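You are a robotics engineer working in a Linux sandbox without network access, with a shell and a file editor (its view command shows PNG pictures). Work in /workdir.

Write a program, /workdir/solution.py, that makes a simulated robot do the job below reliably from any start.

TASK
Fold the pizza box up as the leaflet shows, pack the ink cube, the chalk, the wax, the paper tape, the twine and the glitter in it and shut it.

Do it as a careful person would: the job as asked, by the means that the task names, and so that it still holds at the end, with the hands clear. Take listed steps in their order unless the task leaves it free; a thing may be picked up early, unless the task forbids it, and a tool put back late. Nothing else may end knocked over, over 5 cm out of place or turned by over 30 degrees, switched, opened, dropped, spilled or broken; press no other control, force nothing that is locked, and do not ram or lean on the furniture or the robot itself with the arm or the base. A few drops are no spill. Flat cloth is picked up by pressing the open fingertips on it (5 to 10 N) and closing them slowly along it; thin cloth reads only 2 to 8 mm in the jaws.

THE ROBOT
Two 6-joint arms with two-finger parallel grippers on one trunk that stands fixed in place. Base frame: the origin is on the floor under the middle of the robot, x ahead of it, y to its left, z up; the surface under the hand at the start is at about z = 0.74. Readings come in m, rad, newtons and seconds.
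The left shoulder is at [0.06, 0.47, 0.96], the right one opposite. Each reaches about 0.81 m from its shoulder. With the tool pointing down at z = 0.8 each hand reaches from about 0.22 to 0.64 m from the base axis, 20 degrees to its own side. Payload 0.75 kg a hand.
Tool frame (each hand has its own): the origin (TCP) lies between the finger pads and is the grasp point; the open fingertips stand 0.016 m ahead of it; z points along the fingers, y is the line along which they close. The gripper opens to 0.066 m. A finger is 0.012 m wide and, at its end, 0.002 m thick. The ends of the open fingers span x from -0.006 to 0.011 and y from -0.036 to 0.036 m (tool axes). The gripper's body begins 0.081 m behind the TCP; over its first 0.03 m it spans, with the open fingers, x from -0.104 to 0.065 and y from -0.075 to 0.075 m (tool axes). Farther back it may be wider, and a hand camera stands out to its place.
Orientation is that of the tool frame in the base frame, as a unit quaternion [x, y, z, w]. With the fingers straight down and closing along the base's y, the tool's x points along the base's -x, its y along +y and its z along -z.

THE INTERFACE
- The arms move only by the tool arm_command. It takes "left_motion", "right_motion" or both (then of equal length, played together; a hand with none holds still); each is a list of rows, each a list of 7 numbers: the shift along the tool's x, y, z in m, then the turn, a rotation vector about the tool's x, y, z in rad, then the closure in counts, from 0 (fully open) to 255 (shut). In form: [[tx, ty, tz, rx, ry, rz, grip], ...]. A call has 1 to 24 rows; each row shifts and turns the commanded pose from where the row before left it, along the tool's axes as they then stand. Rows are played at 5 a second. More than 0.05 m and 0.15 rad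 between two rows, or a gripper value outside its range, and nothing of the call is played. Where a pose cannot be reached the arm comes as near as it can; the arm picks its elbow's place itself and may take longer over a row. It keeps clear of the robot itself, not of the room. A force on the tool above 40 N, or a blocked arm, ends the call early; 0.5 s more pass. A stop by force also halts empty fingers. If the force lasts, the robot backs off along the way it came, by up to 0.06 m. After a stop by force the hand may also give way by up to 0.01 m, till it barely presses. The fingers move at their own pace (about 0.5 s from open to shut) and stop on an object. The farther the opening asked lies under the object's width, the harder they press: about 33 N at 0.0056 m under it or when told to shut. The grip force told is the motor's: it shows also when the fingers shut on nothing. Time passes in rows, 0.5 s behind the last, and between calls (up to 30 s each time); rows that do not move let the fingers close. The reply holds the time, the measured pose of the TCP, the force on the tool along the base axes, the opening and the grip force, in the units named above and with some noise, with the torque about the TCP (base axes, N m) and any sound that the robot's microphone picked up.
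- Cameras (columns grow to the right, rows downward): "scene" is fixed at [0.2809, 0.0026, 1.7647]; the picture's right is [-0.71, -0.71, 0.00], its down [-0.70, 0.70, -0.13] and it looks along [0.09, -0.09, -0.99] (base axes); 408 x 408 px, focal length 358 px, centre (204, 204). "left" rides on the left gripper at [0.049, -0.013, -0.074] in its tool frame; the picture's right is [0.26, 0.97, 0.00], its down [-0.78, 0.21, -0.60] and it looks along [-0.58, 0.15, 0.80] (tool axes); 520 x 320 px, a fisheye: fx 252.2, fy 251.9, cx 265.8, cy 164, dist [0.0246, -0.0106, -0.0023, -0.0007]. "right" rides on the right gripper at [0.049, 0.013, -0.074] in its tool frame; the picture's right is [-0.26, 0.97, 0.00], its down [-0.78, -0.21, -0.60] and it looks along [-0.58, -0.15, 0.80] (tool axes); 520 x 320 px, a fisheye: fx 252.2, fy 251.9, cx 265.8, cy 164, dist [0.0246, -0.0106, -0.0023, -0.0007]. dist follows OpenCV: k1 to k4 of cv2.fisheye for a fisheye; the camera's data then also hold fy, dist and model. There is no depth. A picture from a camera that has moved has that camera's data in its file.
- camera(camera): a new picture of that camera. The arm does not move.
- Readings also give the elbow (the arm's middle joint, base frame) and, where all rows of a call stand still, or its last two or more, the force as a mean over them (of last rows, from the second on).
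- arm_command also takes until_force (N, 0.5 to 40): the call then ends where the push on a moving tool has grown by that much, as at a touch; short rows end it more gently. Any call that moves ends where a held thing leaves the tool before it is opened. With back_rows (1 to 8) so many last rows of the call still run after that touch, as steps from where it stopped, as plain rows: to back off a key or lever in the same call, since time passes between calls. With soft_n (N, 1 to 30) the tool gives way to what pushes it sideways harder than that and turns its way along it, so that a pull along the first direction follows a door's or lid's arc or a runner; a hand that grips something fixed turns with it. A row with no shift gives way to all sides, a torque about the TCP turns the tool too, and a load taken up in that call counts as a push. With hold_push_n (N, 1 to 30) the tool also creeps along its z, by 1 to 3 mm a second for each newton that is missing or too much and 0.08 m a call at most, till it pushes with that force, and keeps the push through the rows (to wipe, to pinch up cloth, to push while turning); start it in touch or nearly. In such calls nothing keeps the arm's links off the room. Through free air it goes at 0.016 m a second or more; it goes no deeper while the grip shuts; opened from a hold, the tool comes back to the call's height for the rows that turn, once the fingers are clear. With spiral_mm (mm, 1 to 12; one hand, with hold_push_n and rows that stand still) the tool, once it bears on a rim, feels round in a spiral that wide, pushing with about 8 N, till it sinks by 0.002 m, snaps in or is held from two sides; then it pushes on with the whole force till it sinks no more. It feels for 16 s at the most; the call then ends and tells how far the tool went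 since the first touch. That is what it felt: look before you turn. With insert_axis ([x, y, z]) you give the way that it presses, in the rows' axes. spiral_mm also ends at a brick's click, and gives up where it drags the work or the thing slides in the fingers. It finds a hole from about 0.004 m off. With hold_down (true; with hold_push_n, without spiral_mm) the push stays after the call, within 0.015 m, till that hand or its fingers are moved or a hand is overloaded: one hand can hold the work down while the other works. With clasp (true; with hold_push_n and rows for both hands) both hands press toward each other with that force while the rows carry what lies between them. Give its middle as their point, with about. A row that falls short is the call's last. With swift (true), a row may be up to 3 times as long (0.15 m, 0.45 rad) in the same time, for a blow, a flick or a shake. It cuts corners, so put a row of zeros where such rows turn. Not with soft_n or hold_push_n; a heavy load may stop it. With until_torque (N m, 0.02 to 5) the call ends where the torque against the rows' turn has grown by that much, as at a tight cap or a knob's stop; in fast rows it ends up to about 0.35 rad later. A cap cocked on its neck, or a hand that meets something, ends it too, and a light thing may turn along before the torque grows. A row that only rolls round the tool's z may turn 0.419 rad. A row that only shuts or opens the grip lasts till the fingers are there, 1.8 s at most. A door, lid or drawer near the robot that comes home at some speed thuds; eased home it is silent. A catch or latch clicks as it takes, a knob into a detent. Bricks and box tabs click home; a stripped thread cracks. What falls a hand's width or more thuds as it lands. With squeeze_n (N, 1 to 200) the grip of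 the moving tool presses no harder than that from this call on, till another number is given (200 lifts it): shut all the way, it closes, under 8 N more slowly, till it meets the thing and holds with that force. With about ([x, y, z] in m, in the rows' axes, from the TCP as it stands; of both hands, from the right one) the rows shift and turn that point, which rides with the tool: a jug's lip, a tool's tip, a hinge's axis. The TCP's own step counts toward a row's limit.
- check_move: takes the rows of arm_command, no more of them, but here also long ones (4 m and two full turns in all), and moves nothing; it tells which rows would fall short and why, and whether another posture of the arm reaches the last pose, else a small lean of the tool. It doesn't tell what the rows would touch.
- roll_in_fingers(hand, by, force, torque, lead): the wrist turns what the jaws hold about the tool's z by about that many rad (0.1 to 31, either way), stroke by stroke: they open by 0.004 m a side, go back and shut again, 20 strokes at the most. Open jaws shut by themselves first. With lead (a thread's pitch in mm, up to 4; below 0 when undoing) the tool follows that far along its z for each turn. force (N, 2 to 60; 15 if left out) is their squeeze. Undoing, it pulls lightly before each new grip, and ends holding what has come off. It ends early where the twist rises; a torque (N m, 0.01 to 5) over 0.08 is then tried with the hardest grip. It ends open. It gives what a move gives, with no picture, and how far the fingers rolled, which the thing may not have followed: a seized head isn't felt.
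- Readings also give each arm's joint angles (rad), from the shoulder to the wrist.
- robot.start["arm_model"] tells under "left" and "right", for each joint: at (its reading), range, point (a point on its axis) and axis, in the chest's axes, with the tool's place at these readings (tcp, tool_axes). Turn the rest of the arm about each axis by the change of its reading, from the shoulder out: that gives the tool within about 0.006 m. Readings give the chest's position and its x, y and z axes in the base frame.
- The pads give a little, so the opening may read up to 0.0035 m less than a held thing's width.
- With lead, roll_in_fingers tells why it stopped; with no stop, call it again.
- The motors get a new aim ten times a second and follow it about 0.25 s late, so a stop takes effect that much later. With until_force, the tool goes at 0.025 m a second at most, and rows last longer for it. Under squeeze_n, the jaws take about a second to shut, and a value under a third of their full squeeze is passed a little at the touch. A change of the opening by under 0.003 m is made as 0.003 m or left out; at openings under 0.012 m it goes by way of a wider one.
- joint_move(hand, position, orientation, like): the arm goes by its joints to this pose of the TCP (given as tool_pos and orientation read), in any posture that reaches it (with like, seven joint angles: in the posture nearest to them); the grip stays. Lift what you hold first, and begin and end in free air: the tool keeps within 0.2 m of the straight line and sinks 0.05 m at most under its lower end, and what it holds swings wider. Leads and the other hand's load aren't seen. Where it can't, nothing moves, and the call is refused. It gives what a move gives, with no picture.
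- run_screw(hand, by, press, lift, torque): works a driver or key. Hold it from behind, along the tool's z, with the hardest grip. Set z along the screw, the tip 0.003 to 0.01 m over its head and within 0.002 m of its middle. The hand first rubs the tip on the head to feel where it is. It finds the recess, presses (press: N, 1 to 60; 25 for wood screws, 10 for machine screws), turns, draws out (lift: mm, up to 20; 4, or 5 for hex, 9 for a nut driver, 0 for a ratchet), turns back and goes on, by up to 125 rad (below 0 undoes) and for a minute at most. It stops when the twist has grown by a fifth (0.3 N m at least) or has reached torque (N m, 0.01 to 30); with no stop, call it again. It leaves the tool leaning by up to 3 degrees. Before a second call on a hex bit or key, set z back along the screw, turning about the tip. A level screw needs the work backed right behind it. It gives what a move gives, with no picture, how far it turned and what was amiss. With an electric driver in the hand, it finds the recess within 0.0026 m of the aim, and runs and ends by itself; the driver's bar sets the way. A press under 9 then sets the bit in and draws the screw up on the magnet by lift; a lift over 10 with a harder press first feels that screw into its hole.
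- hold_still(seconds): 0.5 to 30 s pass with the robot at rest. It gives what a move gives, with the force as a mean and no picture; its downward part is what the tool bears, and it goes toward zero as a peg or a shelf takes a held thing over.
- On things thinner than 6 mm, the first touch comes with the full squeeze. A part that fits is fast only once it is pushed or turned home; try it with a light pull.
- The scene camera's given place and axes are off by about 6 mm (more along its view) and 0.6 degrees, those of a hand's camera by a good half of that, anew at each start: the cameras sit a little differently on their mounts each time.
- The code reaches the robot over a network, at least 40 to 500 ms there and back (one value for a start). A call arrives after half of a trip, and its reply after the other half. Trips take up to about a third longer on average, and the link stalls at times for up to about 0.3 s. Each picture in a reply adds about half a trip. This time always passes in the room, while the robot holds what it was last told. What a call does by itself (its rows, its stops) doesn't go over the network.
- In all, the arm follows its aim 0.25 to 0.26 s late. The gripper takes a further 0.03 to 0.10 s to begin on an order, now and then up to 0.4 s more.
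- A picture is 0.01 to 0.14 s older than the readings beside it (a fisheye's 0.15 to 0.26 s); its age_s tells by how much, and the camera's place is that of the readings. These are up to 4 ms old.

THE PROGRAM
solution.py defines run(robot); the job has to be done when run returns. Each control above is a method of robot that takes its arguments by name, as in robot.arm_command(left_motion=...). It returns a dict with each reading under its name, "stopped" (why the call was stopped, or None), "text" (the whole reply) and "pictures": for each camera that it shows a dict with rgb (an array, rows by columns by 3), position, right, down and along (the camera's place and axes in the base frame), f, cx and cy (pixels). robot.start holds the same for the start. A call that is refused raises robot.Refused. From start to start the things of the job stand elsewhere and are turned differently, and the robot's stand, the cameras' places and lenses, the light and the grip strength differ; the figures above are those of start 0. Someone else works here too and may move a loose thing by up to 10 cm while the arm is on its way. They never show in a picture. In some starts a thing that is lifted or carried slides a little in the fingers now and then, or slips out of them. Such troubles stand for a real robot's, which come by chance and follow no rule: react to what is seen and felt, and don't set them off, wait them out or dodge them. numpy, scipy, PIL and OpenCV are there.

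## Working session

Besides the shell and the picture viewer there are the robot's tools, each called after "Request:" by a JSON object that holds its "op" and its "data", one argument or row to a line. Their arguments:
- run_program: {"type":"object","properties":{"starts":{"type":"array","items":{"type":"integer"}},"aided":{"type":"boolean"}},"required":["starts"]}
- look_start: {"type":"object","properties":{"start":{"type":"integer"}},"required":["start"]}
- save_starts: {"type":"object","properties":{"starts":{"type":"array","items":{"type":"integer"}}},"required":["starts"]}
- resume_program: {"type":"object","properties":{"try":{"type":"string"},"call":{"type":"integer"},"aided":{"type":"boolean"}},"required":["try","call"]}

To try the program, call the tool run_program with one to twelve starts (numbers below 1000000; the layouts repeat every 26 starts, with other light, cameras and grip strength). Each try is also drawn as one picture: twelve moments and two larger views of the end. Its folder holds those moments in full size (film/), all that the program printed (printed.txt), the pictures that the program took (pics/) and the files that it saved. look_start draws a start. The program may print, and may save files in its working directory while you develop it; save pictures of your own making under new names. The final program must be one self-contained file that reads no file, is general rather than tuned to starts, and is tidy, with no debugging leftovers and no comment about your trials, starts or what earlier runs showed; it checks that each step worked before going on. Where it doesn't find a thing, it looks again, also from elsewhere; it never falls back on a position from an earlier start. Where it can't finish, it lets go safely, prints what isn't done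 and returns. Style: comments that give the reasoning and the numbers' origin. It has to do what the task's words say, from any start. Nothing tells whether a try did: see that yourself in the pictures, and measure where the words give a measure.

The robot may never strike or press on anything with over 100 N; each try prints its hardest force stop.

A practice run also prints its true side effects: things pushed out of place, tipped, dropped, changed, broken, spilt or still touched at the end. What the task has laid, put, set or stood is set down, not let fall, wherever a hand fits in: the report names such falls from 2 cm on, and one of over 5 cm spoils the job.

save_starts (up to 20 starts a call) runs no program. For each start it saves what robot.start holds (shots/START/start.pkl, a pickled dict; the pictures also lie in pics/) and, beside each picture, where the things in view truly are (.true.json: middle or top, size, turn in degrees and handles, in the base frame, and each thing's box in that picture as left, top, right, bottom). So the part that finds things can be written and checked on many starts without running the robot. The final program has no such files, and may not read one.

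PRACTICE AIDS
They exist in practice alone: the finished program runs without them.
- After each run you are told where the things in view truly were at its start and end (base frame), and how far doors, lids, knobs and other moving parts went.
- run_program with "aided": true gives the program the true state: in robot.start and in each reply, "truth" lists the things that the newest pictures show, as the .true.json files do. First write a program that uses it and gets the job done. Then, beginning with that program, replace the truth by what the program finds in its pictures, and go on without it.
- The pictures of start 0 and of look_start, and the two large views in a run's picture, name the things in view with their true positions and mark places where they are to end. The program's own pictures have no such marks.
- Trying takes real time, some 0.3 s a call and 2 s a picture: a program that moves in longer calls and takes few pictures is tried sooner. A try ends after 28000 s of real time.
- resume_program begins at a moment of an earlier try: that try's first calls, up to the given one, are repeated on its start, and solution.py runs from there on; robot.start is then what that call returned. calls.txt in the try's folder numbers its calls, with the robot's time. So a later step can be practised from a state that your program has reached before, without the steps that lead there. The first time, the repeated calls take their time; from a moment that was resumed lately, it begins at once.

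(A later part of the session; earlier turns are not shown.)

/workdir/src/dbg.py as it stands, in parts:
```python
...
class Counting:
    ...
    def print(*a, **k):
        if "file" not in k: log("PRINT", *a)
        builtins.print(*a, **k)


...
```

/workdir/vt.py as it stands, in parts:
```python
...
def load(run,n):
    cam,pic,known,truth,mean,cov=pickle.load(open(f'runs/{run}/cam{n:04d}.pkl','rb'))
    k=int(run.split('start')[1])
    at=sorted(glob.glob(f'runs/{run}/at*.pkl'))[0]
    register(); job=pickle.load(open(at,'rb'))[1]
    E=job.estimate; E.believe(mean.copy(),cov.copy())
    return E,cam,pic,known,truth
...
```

```bash
cd /workdir && grep -vE "^      " runs/122_start83/log.txt | cut -c1-200 | head -230
```

```text
== [453] t=0 cpu=1 pack the ink cube
[453] errand 0.17 left (-22, 50) via 0 lean 0 jaws 33 -> 0 0.3s
[455] sight ink cube  True 1.14 [364. 234. 748.] 32 local [ -7. 236.   8.] err [7. 0.] -58 0
LAST ink cube 0.98 [-1.  0.  0.]
DROPPED ink cube 0 (0.318, 0.069, 0.759, 93.0, 90)
PRINT pack the ink cube: dropped
[462] WITHDRAW 
[468] survey [326.  -1. -10.] 0.99 [ 3.9 -2.   0.1] boards 2 leaflet [[645.0, -317.0], [687.0, 153.0]] ink c:0.41/12 chalk:0.85/8 wax:0.79/9 paper:0.95/6 twine:0.94/6 glitt:0.94/5 10.4s
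[470] look r ['back'] True 0.92 err [ 6.1 -2.6  0.1] top=92/89 back=42/42 flap=64/65 be+=86/86 s-=90/90 be-=85/84 w-=91/93 0.8s
[470] errand 0.28 left (-22, 50) via 0 lean 0 jaws 78 -> 0 0.5s
[473] sight ink cube  False 0.41 [326.  78. 743.] -12 local [-16.  78.   3.] err [8. 9.] 93 90
[475] sight ink cube  False 0.41 [326.  78. 743.] -12 local [-16.  78.   3.] err [8. 9.] 93 90
[479] sight ink cube  False 0.41 [326.  78. 743.] -12 local [-16.  78.   3.] err [8. 9.] 93 90
[481] sight ink cube  False 0.41 [326.  78. 743.] -12 local [-16.  78.   3.] err [8. 9.] 93 90
[484] sight ink cube  False 0.41 [326.  78. 743.] -12 local [-16.  78.   3.] err [8. 9.] 93 90
[486] sight ink cube  False 0.41 [326.  78. 743.] -12 local [-16.  78.   3.] err [8. 9.] 93 90
[490] sight ink cube  False 0.41 [326.  78. 743.] -12 local [-16.  78.   3.] err [8. 9.] 93 90
[492] sight ink cube  False 0.41 [326.  78. 743.] -12 local [-16.  78.   3.] err [8. 9.] 93 90
[496] sight ink cube  False 0.41 [326.  78. 743.] -12 local [-16.  78.   3.] err [8. 9.] 93 90
[500] sight ink cube  False 0.41 [326.  78. 743.] -12 local [-16.  78.   3.] err [8. 9.] 93 90
[503] sight ink cube  False 0.41 [326.  78. 743.] -12 local [-16.  78.   3.] err [8. 9.] 93 90
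[505] sight ink cube  False 0.41 [326.  78. 743.] -12 local [-16.  78.   3.] err [8. 9.] 93 90
[508] sight ink cube  False 0.41 [326.  78. 743.] -12 local [-16.  78.   3.] err [8. 9.] 93 90
[511] sight ink cube  False 0.41 [326.  78. 743.] -12 local [-16.  78.   3.] err [8. 9.] 93 90
[514] sight ink cube  False 0.41 [326.  78. 743.] -12 local [-16.  78.   3.] err [8. 9.] 93 90
[517] sight ink cube  False 0.41 [326.  78. 743.] -12 local [-16.  78.   3.] err [8. 9.] 93 90
[520] sight ink cube  False 0.41 [326.  78. 743.] -12 local [-16.  78.   3.] err [8. 9.] 93 90
[523] sight ink cube  False 0.41 [326.  78. 743.] -12 local [-16.  78.   3.] err [8. 9.] 93 90
[526] sight ink cube  False 0.41 [326.  78. 743.] -12 local [-16.  78.   3.] err [8. 9.] 93 90
PRINT pack the ink cube: it is not to be found
[526] WITHDRAW 
[531] survey [326.  -1. -10.] 0.98 [ 4.  -2.   0.1] boards 2 leaflet [[646.0, -318.0], [687.0, 153.0]] ink c:0.42/14 chalk:0.85/8 wax:0.79/9 paper:0.94/6 twine:0.94/6 glitt:0.94/5 7.6s
[533] look r ['back'] True 0.92 err [ 5.3 -2.7  0.4] top=92/89 back=42/43 flap=64/62 be+=86/85 s-=90/91 be-=85/84 w-=91/93 0.7s
[533] errand 0.31 left (-22, 50) via 0 lean 0 jaws -114 -> 0 0.3s
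[538] sight ink cube  False 0.42 [328.  79. 743.] 66 local [-13.  80.   3.] err [10. 10.] 93 90
[541] sight ink cube  False 0.42 [328.  79. 743.] 66 local [-13.  80.   3.] err [10. 10.] 93 90
[545] sight ink cube  False 0.42 [328.  79. 743.] 66 local [-13.  80.   3.] err [10. 10.] 93 90
[547] sight ink cube  False 0.42 [328.  79. 743.] 66 local [-13.  80.   3.] err [10. 10.] 93 90
[550] sight ink cube  False 0.42 [328.  79. 743.] 66 local [-13.  80.   3.] err [10. 10.] 93 90
[552] sight ink cube  False 0.42 [328.  79. 743.] 66 local [-13.  80.   3.] err [10. 10.] 93 90
[556] sight ink cube  False 0.42 [328.  79. 743.] 66 local [-13.  80.   3.] err [10. 10.] 93 90
[558] sight ink cube  False 0.42 [328.  79. 743.] 66 local [-13.  80.   3.] err [10. 10.] 93 90
[562] sight ink cube  False 0.42 [328.  79. 743.] 66 local [-13.  80.   3.] err [10. 10.] 93 90
[566] sight ink cube  False 0.42 [328.  79. 743.] 66 local [-13.  80.   3.] err [10. 10.] 93 90
[569] sight ink cube  False 0.42 [328.  79. 743.] 66 local [-13.  80.   3.] err [10. 10.] 93 90
[571] sight ink cube  False 0.42 [328.  79. 743.] 66 local [-13.  80.   3.] err [10. 10.] 93 90
[574] sight ink cube  False 0.42 [328.  79. 743.] 66 local [-13.  80.   3.] err [10. 10.] 93 90
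[577] sight ink cube  False 0.42 [328.  79. 743.] 66 local [-13.  80.   3.] err [10. 10.] 93 90
[580] sight ink cube  False 0.42 [328.  79. 743.] 66 local [-13.  80.   3.] err [10. 10.] 93 90
[583] sight ink cube  False 0.42 [328.  79. 743.] 66 local [-13.  80.   3.] err [10. 10.] 93 90
[586] sight ink cube  False 0.42 [328.  79. 743.] 66 local [-13.  80.   3.] err [10. 10.] 93 90
[589] sight ink cube  False 0.42 [328.  79. 743.] 66 local [-13.  80.   3.] err [10. 10.] 93 90
[592] sight ink cube  False 0.42 [328.  79. 743.] 66 local [-13.  80.   3.] err [10. 10.] 93 90
PRINT pack the ink cube: it is not to be found
[592] WITHDRAW 
[597] survey [326.  -1. -10.] 0.98 [ 4.1 -2.   0.1] boards 2 leaflet [[646.0, -318.0], [687.0, 153.0]] ink c:0.42/12 chalk:0.86/8 wax:0.79/9 paper:0.94/7 twine:0.94/6 glitt:0.94/5 6.7s
[599] look r ['back'] True 0.93 err [ 5.1 -2.3  0.3] top=92/89 back=42/43 flap=64/64 be+=86/85 s-=90/90 be-=85/84 w-=91/93 0.7s
[599] errand 0.40 left (34, 50) via 0 lean 30 jaws 78 -> 105 0.3s
[602] sight ink cube  False 0.42 [326.  78. 743.] -12 local [-15.  78.   3.] err [8. 9.] 93 90
[604] sight ink cube  False 0.42 [326.  78. 743.] -12 local [-15.  78.   3.] err [8. 9.] 93 90
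[608] sight ink cube  False 0.42 [326.  78. 743.] -12 local [-15.  78.   3.] err [8. 9.] 93 90
[610] sight ink cube  False 0.42 [326.  78. 743.] -12 local [-15.  78.   3.] err [8. 9.] 93 90
[613] sight ink cube  False 0.42 [326.  78. 743.] -12 local [-15.  78.   3.] err [8. 9.] 93 90
[615] sight ink cube  False 0.42 [326.  78. 743.] -12 local [-15.  78.   3.] err [8. 9.] 93 90
[619] sight ink cube  False 0.42 [326.  78. 743.] -12 local [-15.  78.   3.] err [8. 9.] 93 90
[621] sight ink cube  False 0.42 [326.  78. 743.] -12 local [-15.  78.   3.] err [8. 9.] 93 90
[625] sight ink cube  False 0.42 [326.  78. 743.] -12 local [-15.  78.   3.] err [8. 9.] 93 90
[629] sight ink cube  False 0.42 [326.  78. 743.] -12 local [-15.  78.   3.] err [8. 9.] 93 90
[632] sight ink cube  False 0.42 [326.  78. 743.] -12 local [-15.  78.   3.] err [8. 9.] 93 90
[634] sight ink cube  False 0.42 [326.  78. 743.] -12 local [-15.  78.   3.] err [8. 9.] 93 90
[637] sight ink cube  False 0.42 [326.  78. 743.] -12 local [-15.  78.   3.] err [8. 9.] 93 90
[640] sight ink cube  False 0.42 [326.  78. 743.] -12 local [-15.  78.   3.] err [8. 9.] 93 90
[643] sight ink cube  False 0.42 [326.  78. 743.] -12 local [-15.  78.   3.] err [8. 9.] 93 90
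[646] sight ink cube  False 0.42 [326.  78. 743.] -12 local [-15.  78.   3.] err [8. 9.] 93 90
[649] sight ink cube  False 0.42 [326.  78. 743.] -12 local [-15.  78.   3.] err [8. 9.] 93 90
[652] sight ink cube  False 0.42 [326.  78. 743.] -12 local [-15.  78.   3.] err [8. 9.] 93 90
[655] sight ink cube  False 0.42 [326.  78. 743.] -12 local [-15.  78.   3.] err [8. 9.] 93 90
PRINT pack the ink cube: it is not to be found
[655] WITHDRAW 
[660] survey [326.  -1. -10.] 0.98 [ 4.2 -2.   0.1] boards 2 leaflet [[646.0, -318.0], [687.0, 153.0]] ink c:0.41/12 chalk:0.85/8 wax:0.78/9 paper:0.94/7 twine:0.93/6 glitt:0.94/5 7.2s
[662] look r ['back'] True 0.92 err [ 4.7 -2.3  0.4] top=92/88 back=42/43 lid=0/-2 flap=64/65 be+=86/85 s-=90/90 be-=85/84 w-=91/93 0.8s
[662] errand 0.68 left (-22, 50) via 0 lean 0 jaws -102 -> 0 0.5s
[666] sight ink cube  False 0.41 [326.  78. 743.] 78 local [-14.  78.   3.] err [8. 9.] 93 90
[669] sight ink cube  False 0.41 [326.  78. 743.] 78 local [-14.  78.   3.] err [8. 9.] 93 90
[673] sight ink cube  False 0.41 [326.  78. 743.] 78 local [-14.  78.   3.] err [8. 9.] 93 90
[675] sight ink cube  False 0.41 [326.  78. 743.] 78 local [-14.  78.   3.] err [8. 9.] 93 90
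[678] sight ink cube  False 0.41 [326.  78. 743.] 78 local [-14.  78.   3.] err [8. 9.] 93 90
[680] sight ink cube  False 0.41 [326.  78. 743.] 78 local [-14.  78.   3.] err [8. 9.] 93 90
[684] sight ink cube  False 0.41 [326.  78. 743.] 78 local [-14.  78.   3.] err [8. 9.] 93 90
[686] sight ink cube  False 0.41 [326.  78. 743.] 78 local [-14.  78.   3.] err [8. 9.] 93 90
[690] sight ink cube  False 0.41 [326.  78. 743.] 78 local [-14.  78.   3.] err [8. 9.] 93 90
[694] sight ink cube  False 0.41 [326.  78. 743.] 78 local [-14.  78.   3.] err [8. 9.] 93 90
[697] sight ink cube  False 0.41 [326.  78. 743.] 78 local [-14.  78.   3.] err [8. 9.] 93 90
[699] sight ink cube  False 0.41 [326.  78. 743.] 78 local [-14.  78.   3.] err [8. 9.] 93 90
[702] sight ink cube  False 0.41 [326.  78. 743.] 78 local [-14.  78.   3.] err [8. 9.] 93 90
[705] sight ink cube  False 0.41 [326.  78. 743.] 78 local [-14.  78.   3.] err [8. 9.] 93 90
[708] sight ink cube  False 0.41 [326.  78. 743.] 78 local [-14.  78.   3.] err [8. 9.] 93 90
[711] sight ink cube  False 0.41 [326.  78. 743.] 78 local [-14.  78.   3.] err [8. 9.] 93 90
[714] sight ink cube  False 0.41 [326.  78. 743.] 78 local [-14.  78.   3.] err [8. 9.] 93 90
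[717] sight ink cube  False 0.41 [326.  78. 743.] 78 local [-14.  78.   3.] err [8. 9.] 93 90
[720] sight ink cube  False 0.41 [326.  78. 743.] 78 local [-14.  78.   3.] err [8. 9.] 93 90
PRINT pack the ink cube: it is not to be found
[720] WITHDRAW 
[725] survey [326.  -1. -10.] 0.99 [ 4.2 -2.   0.1] boards 2 leaflet [[646.0, -319.0], [688.0, 153.0]] ink c:0.42/14 chalk:0.86/8 wax:0.79/9 paper:0.94/7 twine:0.94/6 glitt:0.94/5 9.3s
[727] look r ['back'] True 0.93 err [ 4.9 -2.1  0.4] top=92/88 back=42/44 lid=0/-2 flap=64/65 be+=86/85 s-=90/90 be-=85/85 w-=91/93 0.9s
[727] errand 0.77 left (-22, 50) via 0 lean 0 jaws 66 -> 0 0.3s
[730] sight ink cube  False 0.42 [328.  79. 743.] 66 local [-12.  79.   3.] err [10. 10.] 93 90
[732] sight ink cube  False 0.42 [328.  79. 743.] 66 local [-12.  79.   3.] err [10. 10.] 93 90
[736] sight ink cube  False 0.42 [328.  79. 743.] 66 local [-12.  79.   3.] err [10. 10.] 93 90
[738] sight ink cube  False 0.42 [328.  79. 743.] 66 local [-12.  79.   3.] err [10. 10.] 93 90
[741] sight ink cube  False 0.42 [328.  79. 743.] 66 local [-12.  79.   3.] err [10. 10.] 93 90
[743] sight ink cube  False 0.42 [328.  79. 743.] 66 local [-12.  79.   3.] err [10. 10.] 93 90
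[747] sight ink cube  False 0.42 [328.  79. 743.] 66 local [-12.  79.   3.] err [10. 10.] 93 90
[749] sight ink cube  False 0.42 [328.  79. 743.] 66 local [-12.  79.   3.] err [10. 10.] 93 90
[753] sight ink cube  False 0.42 [328.  79. 743.] 66 local [-12.  79.   3.] err [10. 10.] 93 90
[757] sight ink cube  False 0.42 [328.  79. 743.] 66 local [-12.  79.   3.] err [10. 10.] 93 90
[760] sight ink cube  False 0.42 [328.  79. 743.] 66 local [-12.  79.   3.] err [10. 10.] 93 90
[762] sight ink cube  False 0.42 [328.  79. 743.] 66 local [-12.  79.   3.] err [10. 10.] 93 90
[765] sight ink cube  False 0.42 [328.  79. 743.] 66 local [-12.  79.   3.] err [10. 10.] 93 90
[768] sight ink cube  False 0.42 [328.  79. 743.] 66 local [-12.  79.   3.] err [10. 10.] 93 90
[771] sight ink cube  False 0.42 [328.  79. 743.] 66 local [-12.  79.   3.] err [10. 10.] 93 90
[774] sight ink cube  False 0.42 [328.  79. 743.] 66 local [-12.  79.   3.] err [10. 10.] 93 90
[777] sight ink cube  False 0.42 [328.  79. 743.] 66 local [-12.  79.   3.] err [10. 10.] 93 90
[780] sight ink cube  False 0.42 [328.  79. 743.] 66 local [-12.  79.   3.] err [10. 10.] 93 90
[783] sight ink cube  False 0.42 [328.  79. 743.] 66 local [-12.  79.   3.] err [10. 10.] 93 90
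PRINT pack the ink cube: it is not to be found
== [783] t=2094 cpu=233 pack the chalk
[783] errand 0.20 left (34, 50) via 0 lean 15 jaws 60 -> 90 0.2s
[786] sight chalk  True 1.12 [423. 279. 748.] 129 local [ 48. 292.   8.] err [ 6. -1.] -53 0
[786] errand 0.23 left (34, 50) via 0 lean 15 jaws 39 -> 90 0.4s
[788] sight chalk  True 1.12 [422. 279. 748.] 126 local [ 47. 292.   8.] err [ 5. -1.] -53 0
LAST chalk 0.97 [0. 0. 0.]
DROPPED chalk 6 (0.371, 0.082, 0.789, -16.0, 1)
PRINT pack the chalk: dropped
[795] WITHDRAW 
[800] survey [326.  -1. -10.] 0.95 [ 4.3 -1.9  0.1] boards 2 leaflet [[646.0, -318.0], [687.0, 153.0]] ink c:0.40/12 chalk:0.88/12 wax:0.79/9 paper:0.94/7 twine:0.94/6 glitt:0.94/5 7.3s
[802] look r ['back'] True 0.90 err [ 4.6 -2.2  0.5] top=92/88 back=42/44 lid=0/-2 flap=64/64 be+=86/85 s-=90/91 be-=85/84 w-=91/93 0.8s
[802] errand 0.18 left (34, 50) via 0 lean 15 jaws 77 -> 90 0.2s
[805] sight chalk  True 0.97 [401.  77. 740.] 81 local [61. 90.  0.] err [30. -5.] -16 1
[805] errand 2.89 left (34, 50) via 0 lean 15 jaws -99 -> -75 1.0s
[808] sight chalk  True 0.79 [363.  84. 743.] 162 local [22. 90.  3.] err [-8.  2.] -16 1
[808] errand 0.56 left (34, 50) via 0 lean 0 jaws -108 -> -90 0.2s
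[810] sight chalk  True 0.91 [373.  84. 740.] 164 local [31. 92.  0.] err [2. 2.] -16 1
LAST chalk 0.83 [-4. -6.  0.]
[816] look l  False 0.00 err [ 5.6 45.8 -3.5] front=89/91 top=92/88 inner=87/89 back=41/44 lid=0/-2 s+=91/88 be+=87/85 w+=96/97 0.2s
PRINT pack the chalk: the box is not to be made out
[820] WITHDRAW 
[826] watch: MOVED [327. -49.  -7.] [ 4.6 -2.8 -0.2]
[826] survey [327. -49.  -7.] 0.91 [ 4.6 -2.8 -0.2] boards 2 leaflet [[646.0, -318.0], [688.0, 153.0]] ink c:0.38/10 chalk:0.90/7 wax:0.76/10 paper:0.94/7 twine:0.94/6 glitt:0.94/5 7.4s
[828] look r ['back'] True 0.92 err [ 4.6 -1.2 -0.2] top=92/87 inner=87/89 back=40/42 lid=0/-3 be+=87/87 s-=89/90 be-=85/85 w-=91/93 0.5s
[828] errand 0.25 left (34, 50) via 0 lean 15 jaws 81 -> 90 0.1s
[831] sight chalk  False 0.90 [376.  44. 743.] 171 local [38. 97.  3.] err [ 6. -3.] -9 90
[833] sight chalk (36, 18, 24) True 0.99 [376.  47. 740.] 170 local [37. 99.  0.] err [ 6. -0.] -9 90
[833] errand 1.22 left (-22, 0) via 0 lean 15 jaws 170 -> 90 1.0s
[835] sight chalk (36, 18, 24) True 1.14 [378.  46. 740.] 171 local [39. 98.  0.] err [ 8. -1.] -9 90
LAST chalk 1.00 [-1. -1.  0.]
[841] look l  True 0.93 err [ 5.6 -2.3 -0.3] front=89/90 top=92/84 inner=87/89 back=40/42 s+=91/90 be+=87/87 s-=89/90 be-=85/85 0.2s
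[846] look l  True 0.90 err [ 5.9 -2.5 -0.3] front=89/89 top=92/85 inner=87/89 back=40/42 s+=91/90 be+=87/87 s-=89/89 be-=85/85 0.3s
[847] sight chalk (36, 18, 24) True 1.12 [302. -48. 743.] 82 local [-26.  -3.   3.] err [-0. -2.] -97 0
== [847] t=2273 cpu=264 pack the wax
[847] errand 0.33 left (34, 50) via 0 lean 15 jaws 42 -> 90 0.4s
[850] sight wax  True 1.07 [480. 325. 748.] 134 local [103. 389.   8.] err [ 4. -0.] -48 0
LAST wax 0.90 [-1. -1.  0.]
DROPPED wax -7 (0.365, 0.003, 0.752, -22.0, 180)
PRINT pack the wax: dropped
[858] WITHDRAW 
[863] survey [326. -49.  -7.] 0.94 [ 4.4 -3.2 -0.3] boards 2 leaflet [[646.0, -318.0], [688.0, 153.0]] ink c:0.42/10 chalk:1.12/3 wax:0.97/6 paper:0.94/7 twine:0.94/6 glitt:0.94/5 7.9s
[865] look r ['back'] True 0.92 err [ 4.7 -2.3 -0.2] top=92/85 inner=87/89 back=40/42 lid=0/-3 be+=87/87 s-=89/90 be-=85/85 w-=91/93 0.5s
[865] errand 5.29 right (34, -50) via 0 lean 15 jaws -108 -> 180 0.3s
[868] sight wax  False 0.97 [371.   3. 743.] 162 local [38. 56.  3.] err [ 6. -0.] -22 180
[872] sight wax (36, 24, 18) True 0.98 [370.   4. 743.] 159 local [37. 57.  3.] err [5. 1.] -22 180
[872] errand 3.92 right (34, 0) via 0 lean 30 jaws -21 -> 15 0.3s
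[876] sight wax (36, 24, 18) True 1.14 [370.   1. 743.] 154 local [37. 54.  3.] err [ 5. -2.] -22 180
LAST wax 0.99 [0. 0. 0.]
[882] look r  True 0.89 err [ 4.9 -1.7 -0.4] top=92/84 inner=87/89 back=40/41 lid=0/-3 s+=91/91 be+=87/87 s-=89/90 be-=85/85 0.3s
[887] look r  True 0.89 err [ 5.5 -1.7 -0.3] top=92/85 inner=87/89 back=40/42 lid=0/-3 be+=87/87 s-=89/90 be-=85/85 w-=91/92 0.3s
[888] sight wax (36, 24, 18) True 1.14 [365. -52. 743.] 10 local [36.  0.  3.] err [ 6. -2.] 10 180
== [888] t=2386 cpu=282 pack the paper tape
[888] errand 0.52 right (-22, -50) via 0 lean 0 jaws -30 -> 0 1.8s
[890] sight paper tape  True 1.14 [ 498. -259.  748.] 0 local [ 195. -189.    8.] err [ 4. -2.] 99 0
LAST paper tape 0.99 [0. 0. 0.]
DROPPED paper tape 0 (0.346, -0.123, 0.761, 173.0, 90)
PRINT pack the paper tape: dropped
[897] WITHDRAW 
[903] survey [327. -48.  -7.] 0.94 [ 4.5 -1.9 -0.2] boards 2 leaflet [[647.0, -318.0], [688.0, 154.0]] ink c:0.39/15 chalk:1.12/2 wax:1.14/5 paper:0.56/11 twine:0.93/6 glitt:0.94/6 8.0s
[905] look r ['back'] True 0.90 err [ 4.5 -0.7 -0.3] top=92/85 inner=87/90 back=40/42 lid=0/-3 be+=87/87 s-=89/89 be-=85/86 w-=91/92 0.8s
[905] errand 0.37 right (34, -50) via 0 lean 15 jaws -90 -> -135 0.8s
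[908] sight paper tape  True 0.73 [ 350. -127.  743.] 0 local [ 32. -76.   3.] err [ 4. -4.] 173 90
LAST paper tape 0.56 [-1. -1.  0.]
PRINT pack the paper tape: the fingers did not get it
[912] WITHDRAW 
[918] watch: MOVED [320. -46.  -2.] [ 4.7 -1.9 -0.8]
[918] survey [320. -46.  -2.] 0.92 [ 4.7 -1.9 -0.8] boards 2 leaflet [[647.0, -318.0], [688.0, 153.0]] ink c:0.43/12 chalk:1.12/5 wax:1.14/2 paper:0.73/2 twine:0.92/6 glitt:0.95/6 6.4s
[920] look r ['back'] True 0.94 err [ 5.1 -0.9 -0.9] front=89/91 top=92/85 inner=87/90 back=40/42 lid=0/-3 be+=87/87 s-=89/89 be-=85/85 0.7s
[920] errand 0.33 right (34, -50) via 0 lean 15 jaws 90 -> 40 0.3s
[922] sight paper tape  True 0.75 [ 363. -119.  743.] 0 local [ 45. -73.   3.] err [13.  2.] 179 90
[922] errand 0.40 right (34, -50) via 0 lean 15 jaws 90 -> 45 0.3s
[924] sight paper tape  True 0.75 [ 361. -119.  743.] 0 local [ 43. -73.   3.] err [11.  2.] 179 90
LAST paper tape 0.60 [ 3. -2.  0.]
PRINT pack the paper tape: the fingers did not get it
[928] WITHDRAW 
[933] survey [319. -40.  -1.] 0.92 [ 4.9 -1.8 -0.5] boards 2 leaflet [[647.0, -318.0], [688.0, 154.0]] ink c:0.44/9 chalk:1.12/5 wax:1.14/1 paper:0.75/10 twine:0.92/5 glitt:0.94/6 5.3s
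[935] look r ['back'] True 0.92 err [ 4.9 -1.1 -0.5] front=89/91 top=92/85 inner=87/91 back=40/41 lid=0/-3 be+=87/86 s-=89/90 be-=85/86 0.8s
[935] errand 0.73 right (34, -50) via 0 lean 15 jaws -90 -> -136 0.6s
[938] sight paper tape  False 0.75 [ 362. -112.  743.] 1 local [ 43. -73.   3.] err [10.  2.] 180 90
[940] sight paper tape  False 0.75 [ 362. -112.  743.] 1 local [ 43. -73.   3.] err [10.  2.] 180 90
[944] sight paper tape  True 0.88 [ 362. -118.  743.] 0 local [ 43. -78.   3.] err [10. -4.] 180 90
[944] errand 0.50 right (34, -50) via 0 lean 15 jaws -60 -> -135 0.5s
[950] sight paper tape  False 0.88 [ 362. -118.  743.] 0 local [ 43. -78.   3.] err [10. -4.] 180 90
[953] sight paper tape  False 0.88 [ 362. -118.  743.] 0 local [ 43. -78.   3.] err [10. -4.] 180 90
[957] sight paper tape  True 0.86 [ 362. -125.  743.] 0 local [ 44. -85.   3.] err [ 10. -11.] 180 90
[957] errand 0.49 right (34, -50) via 0 lean 15 jaws 120 -> 45 0.6s
[960] sight paper tape  False 0.86 [ 362. -125.  743.] 0 local [ 44. -85.   3.] err [ 10. -11.] 180 90
[962] sight paper tape  False 0.86 [ 362. -125.  743.] 0 local [ 44. -85.   3.] err [ 10. -11.] 180 90
[966] sight paper tape  True 0.88 [ 362. -125.  743.] 0 local [ 44. -85.   3.] err [ 10. -11.] 180 90
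[966] errand 0.81 right (34, -50) via 0 lean 15 jaws 90 -> 45 1.0s
[970] sight paper tape  False 0.88 [ 362. -125.  743.] 0 local [ 44. -85.   3.] err [ 10. -11.] 180 90
[972] sight paper tape  False 0.88 [ 362. -125.  743.] 0 local [ 44. -85.   3.] err [ 10. -11.] 180 90
[976] sight paper tape  True 0.87 [ 362. -124.  743.] 0 local [ 43. -84.   3.] err [ 10. -10.] 180 90
[976] errand 0.84 right (34, -50) via 0 lean 15 jaws -60 -> -135 0.7s
[982] sight paper tape  False 0.87 [ 362. -124.  743.] 0 local [ 43. -84.   3.] err [ 10. -10.] 180 90
[985] sight paper tape  False 0.87 [ 362. -124.  743.] 0 local [ 43. -84.   3.] err [ 10. -10.] 180 90
[989] sight paper tape  True 0.87 [ 362. -124.  743.] 0 local [ 44. -85.   3.] err [ 10. -10.] 180 90
PRINT pack the paper tape: it is never where it was just seen
[989] WITHDRAW 
[994] survey [319. -40.  -0.] 0.94 [ 4.8 -2.  -0.5] boards 2 leaflet [[646.0, -318.0], [688.0, 153.0]] ink c:0.42/10 chalk:1.12/5 wax:1.14/1 paper:0.87/15 twine:0.92/6 glitt:0.94/6 8.0s
[996] look r ['back'] True 0.95 err [ 4.9 -1.6 -0.5] front=89/91 top=92/85 inner=87/92 back=40/41 lid=0/-3 be+=87/87 s-=89/90 be-=85/85 0.8s
[996] errand 0.91 right (34, -50) via 0 lean 15 jaws 120 -> 45 0.7s
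[998] sight paper tape  False 0.87 [ 362. -125.  743.] 0 local [ 44. -85.   3.] err [ 10. -11.] 180 90
[1000] sight paper tape  False 0.87 [ 362. -125.  743.] 0 local [ 44. -85.   3.] err [ 10. -11.] 180 90
```

View /workdir/runs/122_start83/film.png

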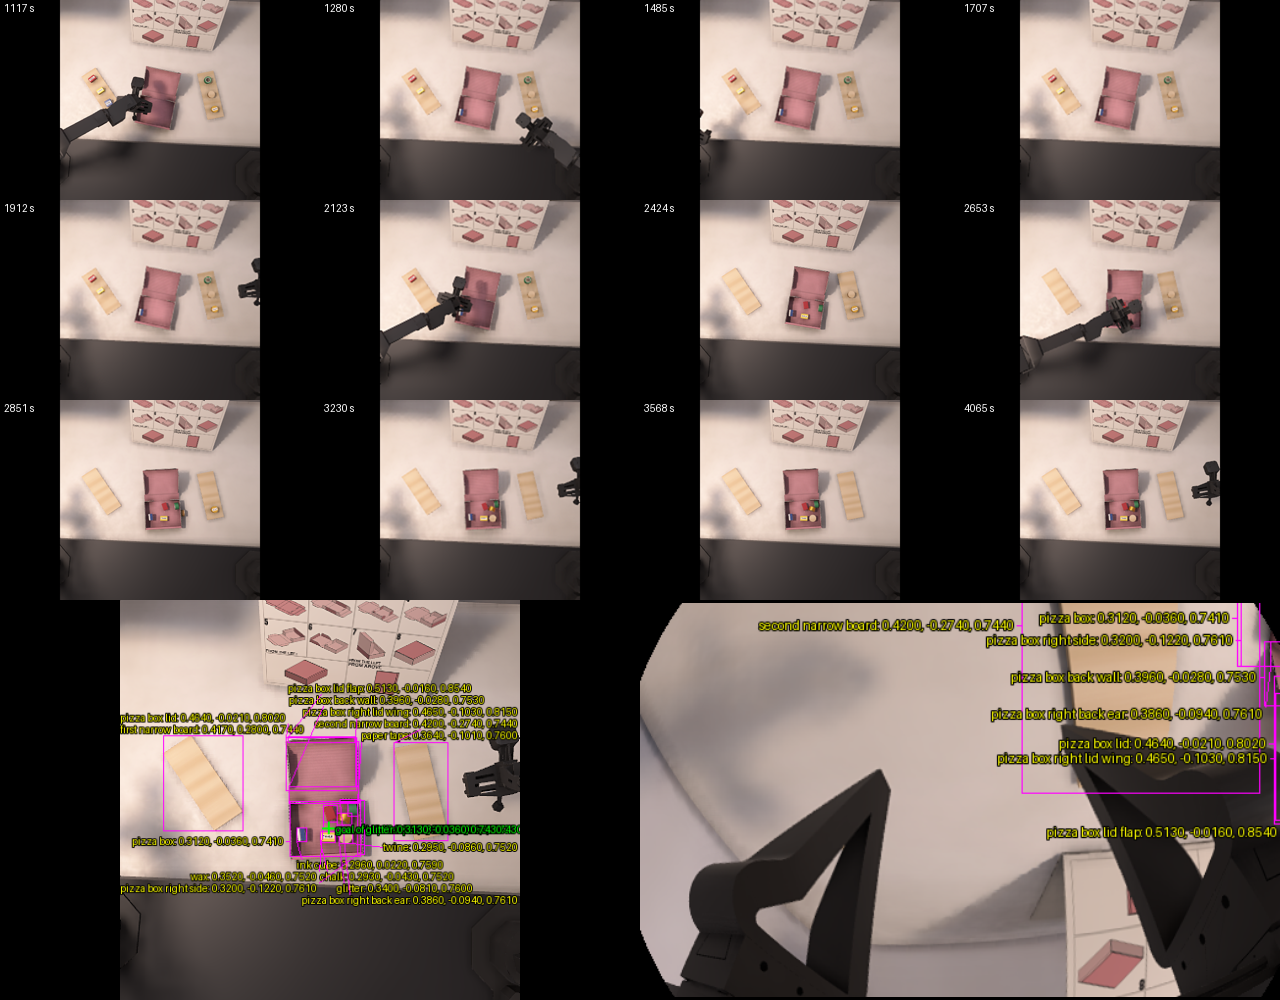

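```bash
cd /workdir && export OMP_NUM_THREADS=1 OPENBLAS_NUM_THREADS=1 && ls runs/122_start83/cam*.pkl | head -20 | tr '\n' ' ' && python3 - <<'E'
import pickle, cv2, numpy as np, glob
ims=[]
for n in (473,475,479,481,938,944,950):
    try:
        cam,pic,known,truth,mean,cov=pickle.load(open(f'runs/122_start83/cam{n:04d}.pkl','rb'))
    except Exception as e:
        print(n,e); continue
    ims.append(pic['rgb'][...,::-1])
while len(ims)%2: ims.append(np.zeros_like(ims[0]))
im=np.vstack([np.hstack(ims[i:i+2]) for i in range(0,len(ims),2)])
cv2.imwrite('v/edge.png',im)
E
grep -vE "^      " runs/122_start83/log.txt | cut -c1-170 | sed -n '231,330p' | grep -v "ink cube  False"
```

```text
runs/122_start83/cam0455.pkl runs/122_start83/cam0457.pkl runs/122_start83/cam0462.pkl runs/122_start83/cam0468.pkl runs/122_start83/cam0470.pkl runs/122_start83/cam0473.pkl runs/122_start83/cam0475.pkl runs/122_start83/cam0479.pkl runs/122_start83/cam0481.pkl runs/122_start83/cam0484.pkl runs/122_start83/cam0486.pkl runs/122_start83/cam0490.pkl runs/122_start83/cam0492.pkl runs/122_start83/cam0496.pkl runs/122_start83/cam0500.pkl runs/122_start83/cam0503.pkl runs/122_start83/cam0505.pkl runs/122_start83/cam0508.pkl runs/122_start83/cam0511.pkl runs/122_start83/cam0514.pkl [1004] sight paper tape  True 0.88 [ 362. -124.  743.] 0 local [ 43. -84.   3.] err [ 10. -10.] 180 90
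[1004] errand 1.15 right (34, -50) via 0 lean 15 jaws -90 -> -135 1.0s
[1009] sight paper tape  True 0.74 [ 355. -119.  743.] 0 local [ 37. -79.   3.] err [ 3. -5.] 180 90
LAST paper tape 0.60 [ 2. -1.  0.]
PRINT pack the paper tape: the fingers did not get it
[1013] WITHDRAW 
[1019] survey [319. -36.  -0.] 0.94 [ 4.1 -2.1 -0.5] boards 2 leaflet [[646.0, -318.0], [688.0, 153.0]] ink c:0.44/9 chalk:1.12/5 wax:1.14/2 paper:0.74/6 twine:0.91/6 gli
[1021] look r ['back'] True 0.94 err [ 4.8 -1.4 -0.4] front=89/91 top=92/85 inner=87/92 back=40/41 lid=0/-3 be+=87/87 s-=90/89 be-=85/86 0.8s
[1021] errand 1.20 right (34, -50) via 0 lean 15 jaws 90 -> 45 1.1s
[1023] sight paper tape  True 0.75 [ 364. -108.  743.] 0 local [ 45. -73.   3.] err [12.  2.] -180 90
LAST paper tape 0.59 [ 0. -2.  0.]
PRINT pack the paper tape: the fingers did not get it
== [1027] t=2818 cpu=358 pack the twine
[1027] errand 0.54 right (-22, -50) via 0 lean 0 jaws 150 -> 150 1.0s
[1029] sight twine  True 1.01 [ 425. -277.  748.] 0 local [ 107. -241.    8.] err [ 4. -2.] 104 0
LAST twine 0.73 [0. 1. 0.]
DROPPED twine 8 (0.322, -0.133, 0.757, -170.0, 91)
PRINT pack the twine: dropped
[1036] WITHDRAW 
[1041] watch: MOVED [316. -38.   5.] [ 4.  -2.4 -0.8]
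[1041] survey [316. -38.   5.] 0.95 [ 4.  -2.4 -0.8] boards 2 leaflet [[646.0, -318.0], [688.0, 154.0]] ink c:0.41/10 chalk:1.12/3 wax:1.14/11 paper:0.75/12 twine:0.76/17
[1043] look r ['back'] True 0.95 err [ 4.2 -1.7 -0.8] front=89/91 top=92/85 inner=87/92 back=37/38 lid=-1/-3 be+=86/87 s-=89/89 be-=85/86 0.8s
[1043] errand 1.43 right (-22, -50) via 0 lean 0 jaws -30 -> 0 0.8s
[1046] sight twine  False 0.76 [ 347. -304.  748.] 0 local [   7. -268.    8.] err [  25. -171.] -170 91
[1049] sight twine  False 0.76 [ 347. -304.  748.] 0 local [   7. -268.    8.] err [  25. -171.] -170 91
[1051] sight twine (34, 19, 34) True 0.85 [ 327. -135.  740.] 8 local [  2. -98.   0.] err [ 5. -2.] -170 91
[1051] errand 0.54 right (-22, -50) via 0 lean 30 jaws 8 -> 0 0.1s
[1054] sight twine (34, 19, 34) True 1.06 [ 327. -137.  740.] 6 local [   2. -100.    0.] err [ 5. -4.] -170 91
LAST twine 0.95 [-1.  1.  0.]
[1060] look r  True 0.83 err [ 4.8 -1.6 -1. ] front=89/90 top=92/85 inner=87/92 back=37/38 s+=91/91 be+=86/87 s-=89/89 be-=85/85 0.3s
[1065] look r  True 0.94 err [ 4.8 -1.8 -1.1] front=89/90 top=92/87 inner=87/92 back=37/38 s+=91/91 be+=86/87 s-=89/89 be-=85/85 0.3s
[1066] sight twine (34, 19, 34) False 0.00 [299. -94. 743.] 6 local [-23. -54.   3.] err [ 4. -8.] 102 0
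[1069] sight twine  True 0.75 [298. -90. 743.] 0 local [-23. -50.   3.] err [ 3. -4.] 102 0
== [1069] t=2928 cpu=379 pack the glitter
[1069] errand 1.98 right (34, 50) via 0 lean 0 jaws 60 -> 60 1.3s
[1071] sight glitter  True 1.14 [ 349. -294.  748.] 0 local [  10. -258.    8.] err [ 2. -2.] 109 0
LAST glitter 0.99 [0. 0. 0.]
DROPPED glitter -6 (0.34, -0.081, 0.76, 83.0, 85)
PRINT pack the glitter: dropped
[1078] WITHDRAW 
[1083] survey [316. -38.   5.] 0.94 [ 4.1 -2.4 -0.8] boards 2 leaflet [[647.0, -318.0], [688.0, 154.0]] ink c:0.41/10 chalk:1.12/3 wax:1.14/11 paper:0.75/7 twine:0.75/5 g
[1085] look r ['back'] True 0.95 err [ 4.2 -2.  -0.8] front=89/91 top=92/87 inner=87/92 back=37/38 s+=91/91 be+=86/87 s-=89/90 be-=85/85 0.9s
[1085] errand 1.20 left (34, 50) via 0 lean 30 jaws 0 -> 105 0.7s
[1089] sight glitter  False 0.64 [297. -49. 743.] 0 local [-20.  -9.   3.] err [-43.  32.] 83 85
[1093] sight glitter  False 0.64 [297. -49. 743.] 0 local [-20.  -9.   3.] err [-43.  32.] 83 85
[1096] sight glitter (34, 19, 34) True 0.73 [345. -80. 743.] 8 local [ 25. -44.   3.] err [5. 1.] 83 85
[1096] errand 0.94 left (34, 50) via 0 lean 30 jaws -172 -> 90 0.4s
[1099] sight glitter (34, 19, 34) True 0.79 [348. -79. 743.] 76 local [ 28. -44.   3.] err [8. 2.] 83 85
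[1099] errand 2.11 left (34, 50) via 0 lean 30 jaws 76 -> 150 0.6s
[1102] sight glitter (34, 19, 34) True 0.95 [342. -83. 743.] 14 local [ 22. -47.   3.] err [ 2. -2.] 83 85
[1102] errand 2.08 left (34, 50) via 0 lean 30 jaws -167 -> 90 1.2s
[1105] sight glitter (34, 19, 34) True 0.79 [347. -79. 743.] 76 local [ 27. -44.   3.] err [7. 2.] 83 85
[1105] errand 2.27 left (34, 50) via 0 lean 30 jaws 76 -> 150 0.9s
[1108] sight glitter (34, 19, 34) True 0.97 [341. -85. 743.] 176 local [ 20. -49.   3.] err [ 1. -4.] 83 85
PRINT pack the glitter: it is never where it was just seen
[1108] WITHDRAW 
[1114] survey [316. -38.   5.] 0.94 [ 4.1 -2.4 -0.8] boards 2 leaflet [[646.0, -318.0], [688.0, 154.0]] ink c:0.41/10 chalk:1.12/3 wax:1.14/11 paper:0.75/7 twine:0.75/5 g
[1116] look r ['back'] True 0.95 err [ 4.  -2.  -0.8] front=89/91 top=92/87 inner=87/92 back=37/38 lid=-1/-3 be+=86/87 s-=89/89 be-=85/85 0.8s
== [1116] t=3078 cpu=408 see that all is in the box
[1118] look r  True 0.97 err [ 5.  -1.5 -0.9] front=89/91 top=92/87 inner=87/92 back=37/38 s+=91/91 s-=89/89 fe-=90/89 be-=85/86 0.3s
PRINT see that all is in the box: it is not to be found
[1166] WITHDRAW 
[1171] survey [316. -38.   5.] 0.94 [ 4.1 -2.4 -0.7] boards 2 leaflet [[647.0, -318.0], [688.0, 153.0]] ink c:0.40/9 chalk:1.12/3 wax:1.14/11 paper:0.75/7 twine:0.75/5 gl
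[1173] look r ['back'] True 0.96 err [ 3.9 -1.8 -0.9] top=92/86 inner=87/92 back=37/38 lid=-1/-3 s+=91/91 be+=86/87 s-=89/89 be-=85/85 0.8s
[1175] look r  True 0.94 err [ 4.6 -1.2 -1. ] front=89/91 top=92/86 inner=87/92 back=37/38 s+=91/91 s-=89/89 fe-=90/89 be-=85/86 0.3s
```

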